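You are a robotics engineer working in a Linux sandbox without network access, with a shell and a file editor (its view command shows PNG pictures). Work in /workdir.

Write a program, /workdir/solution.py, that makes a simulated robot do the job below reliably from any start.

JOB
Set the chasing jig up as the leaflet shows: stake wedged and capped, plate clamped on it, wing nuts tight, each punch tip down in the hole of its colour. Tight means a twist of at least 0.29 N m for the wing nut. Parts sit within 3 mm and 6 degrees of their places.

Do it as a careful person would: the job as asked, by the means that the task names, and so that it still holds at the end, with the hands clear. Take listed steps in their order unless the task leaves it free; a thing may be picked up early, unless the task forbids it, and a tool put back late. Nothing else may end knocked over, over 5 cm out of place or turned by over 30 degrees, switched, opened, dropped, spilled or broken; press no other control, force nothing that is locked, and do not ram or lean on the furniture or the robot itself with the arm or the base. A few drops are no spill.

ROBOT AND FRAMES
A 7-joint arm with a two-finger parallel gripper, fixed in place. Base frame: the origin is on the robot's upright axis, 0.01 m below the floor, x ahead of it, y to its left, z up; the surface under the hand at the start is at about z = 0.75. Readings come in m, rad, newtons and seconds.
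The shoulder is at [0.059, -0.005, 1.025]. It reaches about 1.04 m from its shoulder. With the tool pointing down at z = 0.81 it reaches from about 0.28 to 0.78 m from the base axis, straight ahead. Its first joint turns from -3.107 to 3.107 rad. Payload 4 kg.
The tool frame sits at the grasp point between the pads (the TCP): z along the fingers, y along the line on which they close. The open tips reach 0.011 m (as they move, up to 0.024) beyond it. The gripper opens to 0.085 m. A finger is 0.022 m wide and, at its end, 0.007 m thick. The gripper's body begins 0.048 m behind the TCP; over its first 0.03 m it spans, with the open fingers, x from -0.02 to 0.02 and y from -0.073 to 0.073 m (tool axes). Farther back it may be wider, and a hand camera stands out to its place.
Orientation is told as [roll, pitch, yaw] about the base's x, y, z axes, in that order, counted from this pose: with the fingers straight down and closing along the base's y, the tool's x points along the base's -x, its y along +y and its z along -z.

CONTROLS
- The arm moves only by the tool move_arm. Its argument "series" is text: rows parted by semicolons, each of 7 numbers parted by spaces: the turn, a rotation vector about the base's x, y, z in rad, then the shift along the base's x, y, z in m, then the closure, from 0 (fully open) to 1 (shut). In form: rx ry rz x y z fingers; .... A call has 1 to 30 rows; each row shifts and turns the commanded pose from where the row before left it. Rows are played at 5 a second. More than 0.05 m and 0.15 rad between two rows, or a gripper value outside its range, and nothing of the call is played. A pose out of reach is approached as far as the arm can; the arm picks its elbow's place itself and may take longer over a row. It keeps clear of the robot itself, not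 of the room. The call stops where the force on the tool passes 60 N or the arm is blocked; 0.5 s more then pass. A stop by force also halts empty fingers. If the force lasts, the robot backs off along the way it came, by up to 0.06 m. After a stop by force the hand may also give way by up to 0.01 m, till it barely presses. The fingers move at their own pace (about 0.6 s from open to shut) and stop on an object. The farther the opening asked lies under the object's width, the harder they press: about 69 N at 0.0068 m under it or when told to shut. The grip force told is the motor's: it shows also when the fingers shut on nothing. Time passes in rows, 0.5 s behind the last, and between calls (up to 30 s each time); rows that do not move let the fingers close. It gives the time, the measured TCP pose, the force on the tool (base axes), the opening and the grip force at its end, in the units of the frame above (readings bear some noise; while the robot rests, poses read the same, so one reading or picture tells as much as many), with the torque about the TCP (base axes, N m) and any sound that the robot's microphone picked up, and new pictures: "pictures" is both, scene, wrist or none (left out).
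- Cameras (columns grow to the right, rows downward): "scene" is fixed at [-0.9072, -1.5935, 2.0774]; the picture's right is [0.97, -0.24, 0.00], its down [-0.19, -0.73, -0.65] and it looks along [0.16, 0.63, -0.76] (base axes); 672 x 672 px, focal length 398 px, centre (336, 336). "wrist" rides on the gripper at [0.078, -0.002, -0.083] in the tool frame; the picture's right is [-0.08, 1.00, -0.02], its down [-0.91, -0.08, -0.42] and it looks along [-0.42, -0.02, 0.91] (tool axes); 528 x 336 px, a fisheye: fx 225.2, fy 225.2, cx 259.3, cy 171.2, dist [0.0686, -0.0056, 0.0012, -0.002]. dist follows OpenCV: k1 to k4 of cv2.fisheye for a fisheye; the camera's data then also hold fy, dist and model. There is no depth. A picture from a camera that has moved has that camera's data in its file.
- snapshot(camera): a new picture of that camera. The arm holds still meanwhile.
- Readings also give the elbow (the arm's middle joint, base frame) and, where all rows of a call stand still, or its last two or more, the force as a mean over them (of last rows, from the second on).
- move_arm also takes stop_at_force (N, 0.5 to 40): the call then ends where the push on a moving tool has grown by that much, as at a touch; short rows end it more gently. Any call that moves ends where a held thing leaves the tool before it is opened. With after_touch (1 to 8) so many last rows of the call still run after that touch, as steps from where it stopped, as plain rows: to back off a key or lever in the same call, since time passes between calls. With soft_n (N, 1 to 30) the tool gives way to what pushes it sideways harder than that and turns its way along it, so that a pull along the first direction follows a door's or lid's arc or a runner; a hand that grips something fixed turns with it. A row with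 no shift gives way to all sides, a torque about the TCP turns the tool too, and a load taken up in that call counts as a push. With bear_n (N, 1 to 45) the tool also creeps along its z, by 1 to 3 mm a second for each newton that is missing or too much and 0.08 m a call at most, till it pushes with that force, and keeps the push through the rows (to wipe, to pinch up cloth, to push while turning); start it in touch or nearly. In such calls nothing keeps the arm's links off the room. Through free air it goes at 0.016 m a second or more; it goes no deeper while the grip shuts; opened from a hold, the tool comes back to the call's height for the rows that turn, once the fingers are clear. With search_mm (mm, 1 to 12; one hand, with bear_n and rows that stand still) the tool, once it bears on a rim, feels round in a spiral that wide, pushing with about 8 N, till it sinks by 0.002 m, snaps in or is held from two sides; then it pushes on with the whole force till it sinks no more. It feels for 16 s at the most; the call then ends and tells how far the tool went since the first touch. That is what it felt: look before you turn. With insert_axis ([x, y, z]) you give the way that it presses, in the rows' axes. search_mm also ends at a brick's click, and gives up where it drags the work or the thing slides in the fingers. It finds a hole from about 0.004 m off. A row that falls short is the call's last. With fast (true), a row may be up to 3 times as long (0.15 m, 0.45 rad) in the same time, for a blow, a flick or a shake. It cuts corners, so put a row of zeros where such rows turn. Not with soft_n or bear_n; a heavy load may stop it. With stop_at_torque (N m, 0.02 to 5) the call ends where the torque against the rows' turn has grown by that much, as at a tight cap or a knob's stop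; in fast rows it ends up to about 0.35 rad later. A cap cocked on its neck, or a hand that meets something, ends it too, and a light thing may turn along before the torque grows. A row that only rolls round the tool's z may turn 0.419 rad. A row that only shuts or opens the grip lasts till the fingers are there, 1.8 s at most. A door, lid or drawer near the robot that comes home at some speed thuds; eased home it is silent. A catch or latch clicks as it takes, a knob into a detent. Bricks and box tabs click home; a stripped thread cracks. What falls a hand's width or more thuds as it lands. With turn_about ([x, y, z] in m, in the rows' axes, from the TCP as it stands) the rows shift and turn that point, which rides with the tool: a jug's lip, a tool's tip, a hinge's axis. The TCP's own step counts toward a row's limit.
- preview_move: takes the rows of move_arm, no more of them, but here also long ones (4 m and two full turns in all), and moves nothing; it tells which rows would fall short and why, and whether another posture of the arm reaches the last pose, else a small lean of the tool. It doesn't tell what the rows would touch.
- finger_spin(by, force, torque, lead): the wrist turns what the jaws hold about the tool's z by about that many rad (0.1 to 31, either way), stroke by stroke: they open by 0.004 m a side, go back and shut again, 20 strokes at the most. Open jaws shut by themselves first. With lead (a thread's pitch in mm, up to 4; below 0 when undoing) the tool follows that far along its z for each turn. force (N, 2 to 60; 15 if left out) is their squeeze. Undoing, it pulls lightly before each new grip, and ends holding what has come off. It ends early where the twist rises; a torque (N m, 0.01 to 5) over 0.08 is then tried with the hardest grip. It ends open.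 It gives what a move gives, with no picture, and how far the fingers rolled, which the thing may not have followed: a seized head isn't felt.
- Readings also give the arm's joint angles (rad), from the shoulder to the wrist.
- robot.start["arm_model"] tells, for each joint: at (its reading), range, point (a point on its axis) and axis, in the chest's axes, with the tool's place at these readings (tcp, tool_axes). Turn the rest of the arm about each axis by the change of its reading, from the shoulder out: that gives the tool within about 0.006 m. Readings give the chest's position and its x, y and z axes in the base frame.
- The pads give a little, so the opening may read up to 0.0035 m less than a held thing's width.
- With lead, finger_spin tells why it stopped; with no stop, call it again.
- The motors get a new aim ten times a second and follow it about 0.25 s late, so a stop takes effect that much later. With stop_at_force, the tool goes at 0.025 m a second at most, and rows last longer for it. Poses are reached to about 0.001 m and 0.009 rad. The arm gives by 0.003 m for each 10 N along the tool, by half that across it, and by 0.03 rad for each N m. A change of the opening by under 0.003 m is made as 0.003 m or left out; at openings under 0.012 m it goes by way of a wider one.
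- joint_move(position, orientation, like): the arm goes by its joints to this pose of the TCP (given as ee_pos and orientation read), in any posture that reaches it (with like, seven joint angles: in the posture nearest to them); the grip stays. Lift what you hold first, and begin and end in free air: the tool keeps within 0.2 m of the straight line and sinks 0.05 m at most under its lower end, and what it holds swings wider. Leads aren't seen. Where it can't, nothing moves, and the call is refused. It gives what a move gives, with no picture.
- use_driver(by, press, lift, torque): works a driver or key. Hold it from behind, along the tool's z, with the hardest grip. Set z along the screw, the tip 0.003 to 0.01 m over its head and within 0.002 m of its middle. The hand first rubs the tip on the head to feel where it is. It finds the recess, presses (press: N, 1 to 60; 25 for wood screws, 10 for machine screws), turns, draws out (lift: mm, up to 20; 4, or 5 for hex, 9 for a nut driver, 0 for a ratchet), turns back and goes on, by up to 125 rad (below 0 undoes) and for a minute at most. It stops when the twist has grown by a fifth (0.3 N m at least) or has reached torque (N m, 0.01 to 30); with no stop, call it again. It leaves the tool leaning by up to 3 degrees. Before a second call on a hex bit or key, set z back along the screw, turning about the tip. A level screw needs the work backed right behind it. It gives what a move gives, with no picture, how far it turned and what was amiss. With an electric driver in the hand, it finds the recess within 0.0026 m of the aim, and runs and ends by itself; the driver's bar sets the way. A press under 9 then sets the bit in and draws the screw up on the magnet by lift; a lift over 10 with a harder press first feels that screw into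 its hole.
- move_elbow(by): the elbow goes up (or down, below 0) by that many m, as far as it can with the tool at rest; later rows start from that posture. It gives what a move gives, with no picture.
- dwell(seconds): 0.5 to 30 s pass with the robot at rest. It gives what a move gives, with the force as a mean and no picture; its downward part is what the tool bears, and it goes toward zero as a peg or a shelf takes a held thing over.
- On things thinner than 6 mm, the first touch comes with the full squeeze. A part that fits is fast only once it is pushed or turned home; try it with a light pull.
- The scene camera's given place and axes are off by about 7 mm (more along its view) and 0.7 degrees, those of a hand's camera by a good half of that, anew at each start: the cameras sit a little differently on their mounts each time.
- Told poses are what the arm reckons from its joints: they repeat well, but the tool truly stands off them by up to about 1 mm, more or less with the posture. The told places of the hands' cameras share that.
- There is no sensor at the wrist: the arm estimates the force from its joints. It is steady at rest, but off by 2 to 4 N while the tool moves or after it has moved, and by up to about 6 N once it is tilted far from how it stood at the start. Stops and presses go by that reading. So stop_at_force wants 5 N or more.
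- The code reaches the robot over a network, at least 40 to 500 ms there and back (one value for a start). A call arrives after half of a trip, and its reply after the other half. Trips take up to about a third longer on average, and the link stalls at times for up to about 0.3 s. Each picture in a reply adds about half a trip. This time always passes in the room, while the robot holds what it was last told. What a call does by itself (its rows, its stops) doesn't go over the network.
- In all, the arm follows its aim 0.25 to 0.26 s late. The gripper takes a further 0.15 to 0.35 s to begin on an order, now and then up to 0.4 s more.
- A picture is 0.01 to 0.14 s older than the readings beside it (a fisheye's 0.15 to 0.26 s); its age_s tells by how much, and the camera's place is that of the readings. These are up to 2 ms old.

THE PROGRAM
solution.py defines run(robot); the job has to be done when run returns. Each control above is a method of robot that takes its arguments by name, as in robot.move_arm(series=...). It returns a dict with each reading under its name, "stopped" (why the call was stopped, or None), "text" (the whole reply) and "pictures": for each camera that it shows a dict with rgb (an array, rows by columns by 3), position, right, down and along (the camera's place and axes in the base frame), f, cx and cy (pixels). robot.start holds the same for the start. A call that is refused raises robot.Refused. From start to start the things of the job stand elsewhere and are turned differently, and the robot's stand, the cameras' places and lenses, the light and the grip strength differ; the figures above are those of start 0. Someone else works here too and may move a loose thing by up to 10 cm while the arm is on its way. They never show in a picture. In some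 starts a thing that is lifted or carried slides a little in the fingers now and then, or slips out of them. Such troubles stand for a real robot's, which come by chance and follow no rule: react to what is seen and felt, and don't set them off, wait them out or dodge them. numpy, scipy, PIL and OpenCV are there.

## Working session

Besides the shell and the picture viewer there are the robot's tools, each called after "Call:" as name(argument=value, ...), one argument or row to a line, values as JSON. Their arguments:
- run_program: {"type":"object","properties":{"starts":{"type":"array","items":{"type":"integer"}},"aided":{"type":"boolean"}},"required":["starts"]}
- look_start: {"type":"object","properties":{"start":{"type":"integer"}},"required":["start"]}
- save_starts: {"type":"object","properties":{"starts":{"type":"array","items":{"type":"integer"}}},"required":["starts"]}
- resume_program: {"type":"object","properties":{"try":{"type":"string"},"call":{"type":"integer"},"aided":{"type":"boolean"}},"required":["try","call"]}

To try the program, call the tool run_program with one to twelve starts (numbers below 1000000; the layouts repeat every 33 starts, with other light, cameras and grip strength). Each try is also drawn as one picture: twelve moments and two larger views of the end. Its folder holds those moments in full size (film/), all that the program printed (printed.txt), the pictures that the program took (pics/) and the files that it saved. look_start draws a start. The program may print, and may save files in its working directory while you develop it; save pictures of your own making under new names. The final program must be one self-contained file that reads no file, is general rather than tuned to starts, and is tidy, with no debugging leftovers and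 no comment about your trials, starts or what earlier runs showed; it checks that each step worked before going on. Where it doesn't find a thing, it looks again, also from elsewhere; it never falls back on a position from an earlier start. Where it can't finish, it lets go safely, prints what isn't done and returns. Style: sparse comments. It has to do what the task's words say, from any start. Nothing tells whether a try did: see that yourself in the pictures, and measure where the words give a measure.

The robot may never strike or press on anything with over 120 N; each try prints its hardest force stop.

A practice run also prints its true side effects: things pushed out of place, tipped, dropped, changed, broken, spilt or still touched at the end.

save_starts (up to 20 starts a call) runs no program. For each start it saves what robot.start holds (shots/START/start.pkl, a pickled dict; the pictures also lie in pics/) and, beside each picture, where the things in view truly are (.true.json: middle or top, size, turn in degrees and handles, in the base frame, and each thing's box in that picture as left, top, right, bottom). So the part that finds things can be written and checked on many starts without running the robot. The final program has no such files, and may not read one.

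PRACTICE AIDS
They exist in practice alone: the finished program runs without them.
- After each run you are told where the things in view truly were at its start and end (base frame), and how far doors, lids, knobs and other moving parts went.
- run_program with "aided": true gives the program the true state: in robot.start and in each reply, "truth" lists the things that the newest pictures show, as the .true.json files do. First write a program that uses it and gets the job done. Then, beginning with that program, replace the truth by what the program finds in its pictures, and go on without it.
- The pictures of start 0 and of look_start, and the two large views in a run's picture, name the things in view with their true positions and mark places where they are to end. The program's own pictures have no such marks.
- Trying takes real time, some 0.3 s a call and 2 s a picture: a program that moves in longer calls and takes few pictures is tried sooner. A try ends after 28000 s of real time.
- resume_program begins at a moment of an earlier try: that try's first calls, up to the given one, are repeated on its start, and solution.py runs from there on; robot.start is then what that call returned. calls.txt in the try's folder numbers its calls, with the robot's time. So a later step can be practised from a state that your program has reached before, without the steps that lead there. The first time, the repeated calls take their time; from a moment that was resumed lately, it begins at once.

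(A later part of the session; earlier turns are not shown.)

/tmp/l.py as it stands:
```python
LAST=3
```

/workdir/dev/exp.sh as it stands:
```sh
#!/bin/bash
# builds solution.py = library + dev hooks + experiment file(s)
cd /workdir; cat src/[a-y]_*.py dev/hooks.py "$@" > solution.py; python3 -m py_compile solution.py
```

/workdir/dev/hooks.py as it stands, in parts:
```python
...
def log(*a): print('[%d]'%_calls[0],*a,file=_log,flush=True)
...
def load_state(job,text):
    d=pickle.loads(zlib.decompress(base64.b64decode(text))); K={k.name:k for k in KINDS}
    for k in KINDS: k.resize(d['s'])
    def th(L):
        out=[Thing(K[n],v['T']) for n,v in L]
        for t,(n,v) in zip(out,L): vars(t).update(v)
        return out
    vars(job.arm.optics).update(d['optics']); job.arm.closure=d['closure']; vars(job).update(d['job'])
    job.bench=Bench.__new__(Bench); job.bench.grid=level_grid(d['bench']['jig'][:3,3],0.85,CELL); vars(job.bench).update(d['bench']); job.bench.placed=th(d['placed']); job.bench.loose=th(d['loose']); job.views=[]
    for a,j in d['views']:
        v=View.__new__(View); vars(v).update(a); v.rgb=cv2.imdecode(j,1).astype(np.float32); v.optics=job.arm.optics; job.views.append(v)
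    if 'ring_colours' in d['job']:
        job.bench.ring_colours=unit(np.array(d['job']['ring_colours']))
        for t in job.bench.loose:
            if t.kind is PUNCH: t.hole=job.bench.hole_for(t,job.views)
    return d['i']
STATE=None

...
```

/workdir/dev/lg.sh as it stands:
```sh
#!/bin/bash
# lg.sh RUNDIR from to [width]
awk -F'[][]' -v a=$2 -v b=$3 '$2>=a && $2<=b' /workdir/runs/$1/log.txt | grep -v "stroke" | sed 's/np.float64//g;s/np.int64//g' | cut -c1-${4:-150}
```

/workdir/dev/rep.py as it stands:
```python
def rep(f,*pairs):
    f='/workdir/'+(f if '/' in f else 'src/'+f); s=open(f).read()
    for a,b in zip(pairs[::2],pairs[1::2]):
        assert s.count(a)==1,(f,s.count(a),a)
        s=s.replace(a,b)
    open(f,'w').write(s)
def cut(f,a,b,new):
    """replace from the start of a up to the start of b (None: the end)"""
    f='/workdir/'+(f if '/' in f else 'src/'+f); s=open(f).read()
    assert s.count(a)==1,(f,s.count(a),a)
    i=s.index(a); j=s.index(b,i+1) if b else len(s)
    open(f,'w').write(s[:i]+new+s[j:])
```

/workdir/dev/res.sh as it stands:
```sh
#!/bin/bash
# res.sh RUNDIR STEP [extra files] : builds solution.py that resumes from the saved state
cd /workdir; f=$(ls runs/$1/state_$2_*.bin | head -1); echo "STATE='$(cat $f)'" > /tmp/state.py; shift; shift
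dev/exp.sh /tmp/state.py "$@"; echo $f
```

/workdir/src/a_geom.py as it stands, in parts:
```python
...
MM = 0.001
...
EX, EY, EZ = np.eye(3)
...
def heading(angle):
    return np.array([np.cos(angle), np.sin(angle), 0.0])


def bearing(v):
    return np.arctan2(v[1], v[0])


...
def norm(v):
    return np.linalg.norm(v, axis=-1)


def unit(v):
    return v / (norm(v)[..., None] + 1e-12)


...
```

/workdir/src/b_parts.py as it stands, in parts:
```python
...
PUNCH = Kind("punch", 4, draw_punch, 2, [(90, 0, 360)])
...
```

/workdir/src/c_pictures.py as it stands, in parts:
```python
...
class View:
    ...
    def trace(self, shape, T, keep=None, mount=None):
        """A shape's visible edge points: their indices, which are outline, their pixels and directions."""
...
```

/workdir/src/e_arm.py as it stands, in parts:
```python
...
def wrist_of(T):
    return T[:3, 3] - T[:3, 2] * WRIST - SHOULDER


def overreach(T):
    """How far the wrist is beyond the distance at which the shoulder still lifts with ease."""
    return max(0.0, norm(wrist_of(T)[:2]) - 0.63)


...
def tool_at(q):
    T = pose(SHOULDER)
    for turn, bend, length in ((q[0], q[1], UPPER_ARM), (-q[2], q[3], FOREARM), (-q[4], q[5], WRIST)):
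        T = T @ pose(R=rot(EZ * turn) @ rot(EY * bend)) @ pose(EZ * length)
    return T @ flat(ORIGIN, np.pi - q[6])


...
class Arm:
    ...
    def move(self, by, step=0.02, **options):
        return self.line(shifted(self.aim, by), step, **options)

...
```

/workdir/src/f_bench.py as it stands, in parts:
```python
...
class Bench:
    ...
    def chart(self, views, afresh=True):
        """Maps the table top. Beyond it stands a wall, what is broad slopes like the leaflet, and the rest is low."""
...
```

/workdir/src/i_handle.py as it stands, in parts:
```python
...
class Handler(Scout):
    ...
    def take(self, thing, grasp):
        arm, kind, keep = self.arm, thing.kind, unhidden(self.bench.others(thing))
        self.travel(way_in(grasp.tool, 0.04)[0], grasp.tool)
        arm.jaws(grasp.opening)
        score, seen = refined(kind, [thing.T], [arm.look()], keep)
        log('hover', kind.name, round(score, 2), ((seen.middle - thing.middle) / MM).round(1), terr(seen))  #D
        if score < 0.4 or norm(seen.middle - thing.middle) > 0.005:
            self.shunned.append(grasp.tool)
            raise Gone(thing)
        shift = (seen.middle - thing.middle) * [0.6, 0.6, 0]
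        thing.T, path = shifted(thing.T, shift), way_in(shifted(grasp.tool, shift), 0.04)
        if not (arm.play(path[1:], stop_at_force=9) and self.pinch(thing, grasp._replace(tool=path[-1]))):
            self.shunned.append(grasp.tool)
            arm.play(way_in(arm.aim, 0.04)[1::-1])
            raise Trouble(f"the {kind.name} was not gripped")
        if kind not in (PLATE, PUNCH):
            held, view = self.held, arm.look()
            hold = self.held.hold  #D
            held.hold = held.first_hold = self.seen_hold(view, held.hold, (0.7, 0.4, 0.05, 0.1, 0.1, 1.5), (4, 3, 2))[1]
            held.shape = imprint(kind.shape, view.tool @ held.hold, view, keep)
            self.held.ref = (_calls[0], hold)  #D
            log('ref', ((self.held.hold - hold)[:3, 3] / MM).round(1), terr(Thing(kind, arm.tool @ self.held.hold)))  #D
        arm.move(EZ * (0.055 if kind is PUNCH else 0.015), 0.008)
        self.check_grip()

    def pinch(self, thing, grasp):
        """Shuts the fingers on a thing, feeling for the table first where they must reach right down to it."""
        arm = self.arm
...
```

Call:
resume_program(
  try="050_start135",
  call=35,
  aided=true,
)

```text
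start 135: the program ran to its end; ended at 132 s after 11 calls; force stops 0; side effects: none; picture: runs/051_start135/film.png
truly, at the start (base frame, m): round steel stake middle [0.29, 0.79, 0.773], turned -105.0 degrees; pale wedge middle [-0.003, 0.619, 0.744], turned -30.0 degrees; leather cap middle [-0.045, 0.682, 0.743], turned -77.0 degrees; fish scale plate middle [0.093, 0.487, 0.743], turned 122.0 degrees; clamp dog middle [0.556, 0.093, 0.739], turned -113.0 degrees; clamp dog middle [0.632, 0.329, 0.739], turned -33.0 degrees; clamp dog middle [0.54, -0.017, 0.739], turned 21.0 degrees; red banded punch middle [0.623, 0.184, 0.79], turned -175.0 degrees; yellow banded punch middle [0.558, 0.248, 0.79], turned 27.0 degrees; green banded punch middle [0.525, 0.279, 0.79], turned -68.0 degrees; blue banded punch middle [0.59, 0.216, 0.79], turned 40.0 degrees; wing nut middle [0.333, 0.107, 0.742], turned 140.0 degrees; wing nut middle [0.694, 0.229, 0.742], turned -6.0 degrees; wing nut middle [0.645, -0.005, 0.742], turned -118.0 degrees
truly, at the end (base frame, m): round steel stake middle [0.357, 0.876, 0.756], turned -179.0 degrees; pale wedge middle [-0.003, 0.619, 0.744], turned -30.0 degrees; leather cap middle [-0.045, 0.682, 0.743], turned -77.0 degrees; fish scale plate middle [0.093, 0.487, 0.743], turned 122.0 degrees; clamp dog middle [0.556, 0.093, 0.739], turned -113.0 degrees; clamp dog middle [0.632, 0.329, 0.739], turned -33.0 degrees; clamp dog middle [0.54, -0.017, 0.739], turned 21.0 degrees; red banded punch middle [0.623, 0.184, 0.79], turned -175.0 degrees; yellow banded punch middle [0.558, 0.248, 0.79], turned 27.0 degrees; green banded punch middle [0.525, 0.279, 0.79], turned -68.0 degrees; blue banded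 punch middle [0.59, 0.216, 0.79], turned 40.0 degrees; wing nut middle [0.333, 0.107, 0.742], turned 140.0 degrees; wing nut middle [0.694, 0.229, 0.742], turned -6.0 degrees; wing nut middle [0.645, -0.005, 0.742], turned -118.0 degrees; stake keeper middle [0.268, 0.603, 0.754], turned -47.0 degrees; punch stand middle [0.574, 0.232, 0.76], turned -44.0 degrees
Stopped because 'Bench' object has no attribute 'odd'. Not done: set the stake.
```

```bash
cd /workdir && python3 - <<'EOF'
exec(open('/workdir/dev/rep.py').read())
rep('dev/hooks.py',"    return d['i']\n","    if 'odd' not in d['bench']: job.bench.chart(job.views)\n    return d['i']\n")
EOF
dev/res.sh 050_start135 02 /tmp/l.py
```

```text
runs/050_start135/state_02_32.bin
```

Call:
resume_program(
  try="050_start135",
  call=35,
  aided=true,
)

```text
start 135: the program ran to its end; ended at 345 s after 109 calls; force stops 0; side effects: none; picture: runs/052_start135/film.png
truly, at the start (base frame, m): round steel stake middle [0.29, 0.79, 0.773], turned -105.0 degrees; pale wedge middle [-0.003, 0.619, 0.744], turned -30.0 degrees; leather cap middle [-0.045, 0.682, 0.743], turned -77.0 degrees; fish scale plate middle [0.093, 0.487, 0.743], turned 122.0 degrees; clamp dog middle [0.556, 0.093, 0.739], turned -113.0 degrees; clamp dog middle [0.632, 0.329, 0.739], turned -33.0 degrees; clamp dog middle [0.54, -0.017, 0.739], turned 21.0 degrees; red banded punch middle [0.623, 0.184, 0.79], turned -175.0 degrees; yellow banded punch middle [0.558, 0.248, 0.79], turned 27.0 degrees; green banded punch middle [0.525, 0.279, 0.79], turned -68.0 degrees; blue banded punch middle [0.59, 0.216, 0.79], turned 40.0 degrees; wing nut middle [0.333, 0.107, 0.742], turned 140.0 degrees; wing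 nut middle [0.694, 0.229, 0.742], turned -6.0 degrees; wing nut middle [0.645, -0.005, 0.742], turned -118.0 degrees
truly, at the end (base frame, m): round steel stake middle [0.361, 0.887, 0.756], turned -176.0 degrees; pale wedge middle [-0.003, 0.619, 0.744], turned -30.0 degrees; leather cap middle [-0.045, 0.682, 0.743], turned -77.0 degrees; fish scale plate middle [0.093, 0.487, 0.743], turned 122.0 degrees; clamp dog middle [0.556, 0.093, 0.739], turned -113.0 degrees; clamp dog middle [0.632, 0.329, 0.739], turned -33.0 degrees; clamp dog middle [0.54, -0.017, 0.739], turned 21.0 degrees; red banded punch middle [0.623, 0.184, 0.79], turned -175.0 degrees; yellow banded punch middle [0.558, 0.248, 0.79], turned 27.0 degrees; green banded punch middle [0.525, 0.279, 0.79], turned -68.0 degrees; blue banded punch middle [0.59, 0.216, 0.79], turned 40.0 degrees; wing nut middle [0.333, 0.107, 0.742], turned 140.0 degrees; wing nut middle [0.694, 0.229, 0.742], turned -6.0 degrees; wing nut middle [0.645, -0.005, 0.742], turned -118.0 degrees; punch stand middle [0.574, 0.232, 0.76], turned -44.0 degrees; stake keeper middle [0.268, 0.603, 0.754], turned -47.0 degrees
Stopped because the way was not free. Not done: set the stake.
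```

```bash
cd /workdir && dev/lg.sh 052_start135 0 300 130
```

```text
[0] ===== 2 set the stake t 106.5 cpu 1
[2] TROUBLE the stake is not where it was
[4] sighted stake 0.16 0.81 rest 79/44 0 | err [0.9 1.3 0.7] yaw -8.9 tilt 79 
[7] sighted stake 0.04 0.96 rest 79/45 0 | err [0.5 0.3 0.5] yaw -10.7 tilt 79 
[9] sighted stake 0.04 0.98 rest 79/45 0 | err [0.7 0.5 0.6] yaw -10.7 tilt 79 
[15]   slant rest 79/45 | err [0.7 0.6 0.3] yaw -10.4 tilt 79 
[15] plan stake inf
[15]   detour righted 8.45
[20] hover stake 0.94 [-0.1 -0.1  0. ] | err [0.7 0.6 0.3] yaw -10.7 tilt 79 
[23] gripped stake 0.1 33.1 lean 45
[24] ref [-0.2  1.8  0.8] | err [-0.2 -0.3  0.2] yaw -12.1 tilt 79 
[26] no way True stopped in row 11: the arm was blocked; the commanded pose is now the measured one
[26] TROUBLE the way was not free
[28] no way True stopped in row 7: the arm was blocked; the commanded pose is now the measured one
[28] TROUBLE the way was not free
[30] no way True stopped in row 7: the arm was blocked; the commanded pose is now the measured one
[30] TROUBLE the way was not free
[42] sighted stake 0.04 0.99 rest 79/45 0 | err [-0.1  0.1  0.6] yaw -10.2 tilt 79 
[47]   slant rest 79/45 | err [-0.1  0.1  0.4] yaw -10.2 tilt 79 
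[47] plan stake inf
[47]   detour righted 12.28
[52] hover stake 0.96 [ 0. -0.  0.] | err [-0.   0.1  0.5] yaw -10.5 tilt 79 
[54] gripped stake 0.1 32.5 lean 44
[55] ref [-0.4  1.8  0.7] | err [0.1 0.4 0.6] yaw -12.2 tilt 79 
[57] no way True stopped in row 11: the arm was blocked; the commanded pose is now the measured one
[57] TROUBLE the way was not free
[59] no way True stopped in row 7: the arm was blocked; the commanded pose is now the measured one
[59] TROUBLE the way was not free
[61] no way True stopped in row 7: the arm was blocked; the commanded pose is now the measured one
[61] TROUBLE the way was not free
[63] no way True stopped in row 7: the arm was blocked; the commanded pose is now the measured one
[63] TROUBLE the way was not free
[65] no way True stopped in row 7: the arm was blocked; the commanded pose is now the measured one
[65] TROUBLE the way was not free
[78] sighted stake 0.04 1.01 rest 79/45 0 | err [-0.1 -0.4  0.6] yaw -10.1 tilt 79 
[83]   slant rest 79/45 | err [-0.1 -0.3  0.4] yaw -10.1 tilt 79 
[83] plan stake inf
[83]   detour righted 18.75
[88] hover stake 0.98 [ 0.1 -0.2  0. ] | err [ 0.  -0.5  0.4] yaw -10.6 tilt 79 
[91] gripped stake 0.1 32.1 lean 45
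[92] ref [-0.2  0.1 -0.1] | err [-0.4 -0.3  1.6] yaw -10.9 tilt 80 
[94] no way True stopped in row 21: the arm was blocked; the commanded pose is now the measured one
[94] TROUBLE the way was not free
[94] Traceback (most recent call last):
[105] ===== end t 338.6
```

```bash
cd /workdir && sed -n '16,34p;92,100p' runs/052_start135/trace.txt | sed -E "s/'orientation'[^}]*//; s/orientation=[^]]*\] //; s/mean force=[^]]*\] //; s/([0-9]\.[0-9]{3})[0-9]+/\1/g; s/torque=[^]]*\]//; s/joints allow.*//; s/; the commanded pose is now the measured one//; s/grip_force=[0-9.]*//; s/finger_gap=[0-9.]*//" | cut -c1-250
```

```text
16 move_arm {'n': 22, 'd': [-3.1, -8.8, 126.5], 'g': 85.0} -> ee_pos=[0.338, 0.833, 0.990] ft_force=[1.0, 2.0, 0.0]    joint angles=[1.335, 1.066, 0.459, 0.536, -0.562, 0.906, -2.885] 
17 joint_move {'position': [0.339, 0.822, 0.990], } -> ee_pos=[0.34, 0.822, 0.990] ft_force=[1.3, 2.2, 0.6]    joint angles=[1.239, 0.986, -0.223, 0.756, 0.586, 0.71, 0.031]
18 move_arm {'n': 4, 'd': [0.0, 0.0, -160.0], 'g': 85.0} -> ee_pos=[0.339, 0.822, 0.829] ft_force=[0.4, 2.6, 0.0]    joint angles=[1.295, 1.14, -0.044, 0.93, 0.658, 0.38, -0.195] 
19 move_arm {'n': 1, 'd': [0.0, 0.0, 0.0], 'g': 67.5} -> ee_pos=[0.339, 0.822, 0.830] ft_force=[0.8, 2.7, 0.1]    joint angles=[1.295, 1.14, -0.045, 0.93, 0.658, 0.382, -0.194] 
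20 move_arm {'pictures': 'wrist', 'n': 1, 'd': [0.0, 0.0, 0.0], 'g': 67.5} -> ee_pos=[0.339, 0.822, 0.830] ft_force=[0.7, 2.5, 0.1]    joint angles=[1.295, 1.14, -0.045, 0.93, 0.658, 0.382, -0.194] 
21 move_arm {'stop_at_force': 9, 'n': 2, 'd': [9.0, 15.0, -57.8], 'g': 67.5} -> ee_pos=[0.349, 0.837, 0.771] ft_force=[1.6, 2.5, 1.2]    joint angles=[1.293, 1.274, -0.035, 0.813, 0.654, 0.361, -0.192] 
22 move_arm {'n': 1, 'd': [0.0, 0.0, 1.0], 'g': 67.5} -> ee_pos=[0.348, 0.837, 0.773] ft_force=[1.0, 2.7, 1.0]    joint angles=[1.288, 1.271, -0.042, 0.819, 0.656, 0.356, -0.182] 
23 move_arm {'n': 1, 'd': [0.0, 0.0, 0.0], 'g': 39.5} -> ee_pos=[0.348, 0.837, 0.773] ft_force=[1.2, 2.3, 1.2]    joint angles=[1.285, 1.269, -0.047, 0.822, 0.658, 0.353, -0.173] 
24 move_arm {'pictures': 'wrist', 'n': 1, 'd': [0.0, 0.0, 0.0], 'g': 39.5} -> ee_pos=[0.348, 0.837, 0.773] ft_force=[1.3, 2.4, 1.1]    joint angles=[1.285, 1.269, -0.047, 0.822, 0.658, 0.353, -0.173] 
25 move_arm {'n': 3, 'd': [0.0, 0.0, 15.0], 'g': 39.5} -> ee_pos=[0.348, 0.833, 0.774] ft_force=[1.4, 2.5, -4.3]    joint angles=[1.278, 1.264, -0.066, 0.82, 0.651, 0.377, -0.152] 
26 move_arm {'n': 11, 'd': [0.0, 0.0, 60.0], 'g': 39.5} -> stopped=stopped in row 11: the arm was blocked ee_pos=[0.344, 0.822, 0.779] ft_force=[0.4, 2.2, -4.7]    joint angles=[1.257, 1.25, -0.131, 0.798, 0.618, 0.485, -0.063] 
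27 move_arm {'n': 3, 'd': [0.0, 0.0, 0.0], 'g': 39.5} -> ee_pos=[0.344, 0.822, 0.778] ft_force=[0.4, 3.0, -3.2]    joint angles=[1.257, 1.248, -0.127, 0.805, 0.62, 0.476, -0.07] 
28 move_arm {'n': 7, 'd': [0.0, 0.0, 40.0], 'g': 39.5} -> stopped=stopped in row 7: the arm was blocked ee_pos=[0.341, 0.812, 0.780] ft_force=[1.2, 3.1, -4.0]    joint angles=[1.246, 1.239, -0.161, 0.789, 0.597, 0.548, -0.017] 
29 move_arm {'n': 3, 'd': [0.0, 0.0, 0.0], 'g': 39.5} -> ee_pos=[0.341, 0.812, 0.779] ft_force=[2.0, 3.0, -3.6]    joint angles=[1.248, 1.237, -0.157, 0.796, 0.599, 0.541, -0.021] 
30 move_arm {'n': 7, 'd': [0.0, 0.0, 40.0], 'g': 39.5} -> stopped=stopped in row 7: the arm was blocked ee_pos=[0.337, 0.803, 0.786] ft_force=[1.2, 2.7, -4.2]    joint angles=[1.239, 1.227, -0.187, 0.777, 0.574, 0.62, 0.028] 
31 move_arm {'n': 3, 'd': [0.0, 0.0, 0.0], 'g': 39.5} -> ee_pos=[0.338, 0.802, 0.785] ft_force=[2.1, 2.5, -4.3]    joint angles=[1.239, 1.227, -0.185, 0.778, 0.576, 0.616, 0.024] 
32 move_arm {'n': 4, 'd': [0.0, 0.0, 20.0], 'g': 39.5} -> ee_pos=[0.336, 0.798, 0.786] ft_force=[0.8, 2.1, -5.1]    joint angles=[1.237, 1.222, -0.195, 0.773, 0.569, 0.648, 0.042] 
33 joint_move {'position': [0.340, 0.811, 0.808], } -> ee_pos=[0.34, 0.810, 0.802] ft_force=[0.5, 1.4, -4.2]    joint angles=[1.23, 1.215, -0.234, 0.777, 0.675, 0.62, -0.044] stops so far=3
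34 joint_move {'position': [0.343, 0.820, 0.809], } -> ee_pos=[0.342, 0.819, 0.807] ft_force=[0.6, 2.3, -5.8]    joint angles=[1.239, 1.215, -0.208, 0.782, 0.688, 0.574, -0.077] stops so far=3
92 move_arm {'pictures': 'wrist', 'n': 1, 'd': [0.0, 0.0, 0.0], 'g': 39.5} -> ee_pos=[0.351, 0.842, 0.773] ft_force=[0.9, 3.1, 3.3]    joint angles=[1.227, 1.285, -0.157, 0.803, 0.721, 0.346, -0.096] 
93 move_arm {'n': 3, 'd': [0.0, 0.0, 15.0], 'g': 39.5} -> ee_pos=[0.350, 0.839, 0.774] ft_force=[0.8, 3.3, -3.1]    joint angles=[1.222, 1.279, -0.175, 0.803, 0.716, 0.368, -0.075] 
94 move_arm {'n': 30, 'd': [-6.5, -21.7, 175.9], 'g': 39.5} -> stopped=stopped in row 21: the arm was blocked ee_pos=[0.337, 0.807, 0.785] ft_force=[0.9, 2.8, -2.0]    joint angles=[1.182, 1.216, -0.281, 0.853, 0.703, 0.517, 0.003] 
95 move_arm {'n': 3, 'd': [0.0, 0.0, 0.0], 'g': 39.5} -> ee_pos=[0.337, 0.805, 0.781] ft_force=[0.4, 2.7, -3.5]    joint angles=[1.182, 1.222, -0.284, 0.85, 0.7, 0.524, 0.007] 
96 move_arm {'n': 4, 'd': [0.0, 0.0, 20.0], 'g': 39.5} -> ee_pos=[0.335, 0.802, 0.786] ft_force=[1.2, 3.0, -4.7]    joint angles=[1.176, 1.213, -0.3, 0.845, 0.689, 0.555, 0.028] 
97 joint_move {'position': [0.341, 0.816, 0.807], } -> ee_pos=[0.341, 0.816, 0.808] ft_force=[1.4, 2.2, -4.7]    joint angles=[1.171, 1.203, -0.319, 0.84, 0.766, 0.527, -0.028] stops so far=9
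98 joint_move {'position': [0.344, 0.825, 0.809], } -> ee_pos=[0.344, 0.825, 0.809] ft_force=[1.2, 3.0, -5.1]    joint angles=[1.18, 1.213, -0.302, 0.827, 0.777, 0.494, -0.047] stops so far=9
99 joint_move {'position': [0.348, 0.833, 0.811], } -> ee_pos=[0.348, 0.832, 0.805] ft_force=[1.5, 4.3, -4.9]    joint angles=[1.175, 1.234, -0.318, 0.815, 0.834, 0.471, -0.089] stops so far=9
100 joint_move {'position': [0.351, 0.842, 0.813], } -> ee_pos=[0.350, 0.841, 0.808] ft_force=[1.5, 2.4, -5.3]    joint angles=[1.182, 1.243, -0.298, 0.801, 0.843, 0.44, -0.11] stops so far=9
```

```bash
cd /workdir && cat > /tmp/t4.py <<'EOF'
import glob,re,numpy as np
exec(open('/workdir/dev/util.py').read())
R=[]
for d in sorted(glob.glob('/workdir/runs/0[3-5]*')):
    try: L=open(d+'/log.txt').read(); T=open(d+'/trace.txt').read().splitlines()
    except: continue
    for m in re.finditer(r'\[(\d+)\] gripped stake',L):
        n=int(m.group(1))
        try:
            P=[np.array(eval(re.search(r'ee_pos=(\[.*?\])',T[k]).group(1))) for k in (n,n+1,n+2)]; q=np.array(eval(re.search(r'joint angles=(\[.*?\])',T[n]).group(1)))
            D=[eval(re.search(r"'d': (\[.*?\])",T[k]).group(1))[2] for k in (n+1,n+2)]
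        except Exception: continue
        X=tool_at(q); w=wrist_of(X); R.append((norm(w[:2])+0.12*X[:2,2]@unit(w[:2]),norm(w[:2]),D[0]-(P[1]-P[0])[2]/MM,sum(D)-(P[2]-P[0])[2]/MM,d[14:]))
for r in sorted(R)[-16:]+sorted(R)[:3]: print(np.round(r[:4],3),r[4])
EOF
python3 /tmp/t4.py
```

```text
[0.697 0.676 1.2   3.5  ] 039_start109
[0.698 0.676 0.3   1.7  ] 039_start109
[ 0.704  0.684 -1.6   -0.2  ] 030_start49
[ 0.714  0.693 -0.3    5.6  ] 036_start54
[ 0.719  0.699 -0.4   -7.5  ] 036_start40
[ 0.724  0.664 -1.2   -4.   ] 039_start102
[ 0.724  0.647  0.7   -0.3  ] 050_start134
[ 0.736  0.677  1.1   -0.2  ] 050_start138
[  0.746   0.693  -0.    -15.2  ] 036_start39
[ 0.752  0.692 -0.9   99.3  ] 039_start101
[0.753 0.692 0.8   1.   ] 045_start101
[ 0.756  0.675 13.8   69.   ] 052_start135
[  0.756   0.699  -2.4   110.3  ] 039_start101
[0.757 0.683 0.6   1.   ] 048_start121
[ 0.758  0.676 13.8   70.   ] 052_start135
[  0.76    0.677  14.1   178.6  ] 052_start135
[ 0.317  0.317  0.4   -0.1  ] 036_start41
[ 0.319  0.319 -0.2   -0.3  ] 050_start140
[0.525 0.533 0.1   0.2  ] 046_start112
```

```bash
cd /workdir && python3 - <<'EOF'
exec(open('/workdir/dev/rep.py').read())
rep('src/i_handle.py','''        arm.move(EZ * (0.055 if kind is PUNCH else 0.015), 0.008)
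''','''        arm.move(EZ * (0.055 if kind is PUNCH else 0.015), 0.008)
        if overreach(arm.aim) and (arm.aim - arm.tool)[2, 3] > 0.004:
            # At full stretch the shoulder lifts a load only once it is drawn in.
            arm.move(EZ * 0.01 - heading(bearing(thing.middle)) * 0.07, 0.005, stop_at_force=12)
''')
EOF
dev/res.sh 050_start135 02 /tmp/l.py
```

```text
runs/050_start135/state_02_32.bin
```

Call:
resume_program(
  try="050_start135",
  call=35,
  aided=true,
)

```text
start 135: the program ran to its end; ended at 245 s after 73 calls; force stops 0; side effects: none; picture: runs/053_start135/film.png
truly, at the start (base frame, m): round steel stake middle [0.29, 0.79, 0.773], turned -105.0 degrees; pale wedge middle [-0.003, 0.619, 0.744], turned -30.0 degrees; leather cap middle [-0.045, 0.682, 0.743], turned -77.0 degrees; fish scale plate middle [0.093, 0.487, 0.743], turned 122.0 degrees; clamp dog middle [0.556, 0.093, 0.739], turned -113.0 degrees; clamp dog middle [0.632, 0.329, 0.739], turned -33.0 degrees; clamp dog middle [0.54, -0.017, 0.739], turned 21.0 degrees; red banded punch middle [0.623, 0.184, 0.79], turned -175.0 degrees; yellow banded punch middle [0.558, 0.248, 0.79], turned 27.0 degrees; green banded punch middle [0.525, 0.279, 0.79], turned -68.0 degrees; blue banded punch middle [0.59, 0.216, 0.79], turned 40.0 degrees; wing nut middle [0.333, 0.107, 0.742], turned 140.0 degrees; wing nut middle [0.694, 0.229, 0.742], turned -6.0 degrees; wing nut middle [0.645, -0.005, 0.742], turned -118.0 degrees
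truly, at the end (base frame, m): round steel stake middle [0.301, 0.376, 0.808], turned 136.0 degrees; pale wedge middle [-0.003, 0.619, 0.744], turned -30.0 degrees; leather cap middle [-0.045, 0.682, 0.743], turned -77.0 degrees; fish scale plate middle [0.093, 0.487, 0.743], turned 122.0 degrees; clamp dog middle [0.556, 0.093, 0.739], turned -113.0 degrees; clamp dog middle [0.632, 0.329, 0.739], turned -33.0 degrees; clamp dog middle [0.54, -0.017, 0.739], turned 21.0 degrees; red banded punch middle [0.623, 0.184, 0.79], turned -175.0 degrees; yellow banded punch middle [0.558, 0.248, 0.79], turned 27.0 degrees; green banded punch middle [0.525, 0.279, 0.79], turned -68.0 degrees; blue banded punch middle [0.59, 0.216, 0.79], turned 40.0 degrees; wing nut middle [0.333, 0.107, 0.742], turned 140.0 degrees; wing nut middle [0.694, 0.229, 0.742], turned -6.0 degrees; wing nut middle [0.645, -0.005, 0.742], turned -118.0 degrees; stake keeper middle [0.268, 0.603, 0.754], turned -47.0 degrees; punch stand middle [0.574, 0.232, 0.76], turned -44.0 degrees
The chasing jig is set up.
```

```bash
cd /workdir && dev/lg.sh 053_start135 15 300 110; dev/exp.sh
```

```text
[15]   slant rest 79/45 | err [0.5 0.7 0.4] yaw -10.4 tilt 79 
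[15] plan stake inf
[15]   detour righted 8.45
[20] hover stake 0.98 [-0.2 -0.2  0. ] | err [0.3 0.4 0.4] yaw -10.8 tilt 79 
[23] gripped stake 0.1 32.7 lean 44
[24] ref [-0.5  1.   0.1] | err [-0.9 -0.6  1.5] yaw -10.9 tilt 79 
[33] reseat stake 1.52 1.53 [ 0.4 -0.2 -0.5] [ 0.2  1.3 -0.1] | err [ 0.2 -0.   0.8] yaw 0.0 tilt 2  gap 0.1
[35] set down 1.6
[41] sighted stake 0.04 1.3 rest 0/0 0 | err [-0.1  0.  -0.4] yaw 30.0 tilt 0 
[48]   slant rest 0/0 | err [-0.1  0.1 -0.3] yaw -0.0 tilt 0 
[48] plan stake 0.44
[53] hover stake 1.17 [-0.1 -0.2 -0. ] | err [-0.3 -0.1 -0.4] yaw 0.6 tilt 0 
[55] gripped stake 0.1 33.1 lean 10
[56] ref [ 0.1  0.2 -0. ] | err [-0.4 -0.2 -0.1] yaw -0.0 tilt 0 
[63] reseat stake 1.65 1.66 [ 0.1  0.1 -0.4] [-0.1  0.3  0. ] | err [ 0.4 -0.1 -0.1] yaw -0.1 tilt 0  gap 0.1
[63] jig shift [ 0.  -0.2 -0. ] 0.91
[66] pressed 0.3 [-0.5  0.6  0.3] [-1.  -2.4 -0.8]
[69] confirm stake 0.73 [-0.   0.9 -0. ] | err [ 0.5 -0.3 -1.3] yaw -0.1 tilt 0 
[70] ===== end t 241.1
[73] END stake | err [ 0.5 -0.3 -1.3] yaw -0.1 tilt 0 
```

```bash
cd /workdir && dev/exp.sh && python3 -c "import ast;ast.parse(open('solution.py').read())" && grep -c "" solution.py && grep -n "^STATE\|^LAST" solution.py | cut -c1-40; ls runs | tail -3
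```

```text
2019
2001:STATE=None
2006:LAST=99
051_start135
052_start135
053_start135
```

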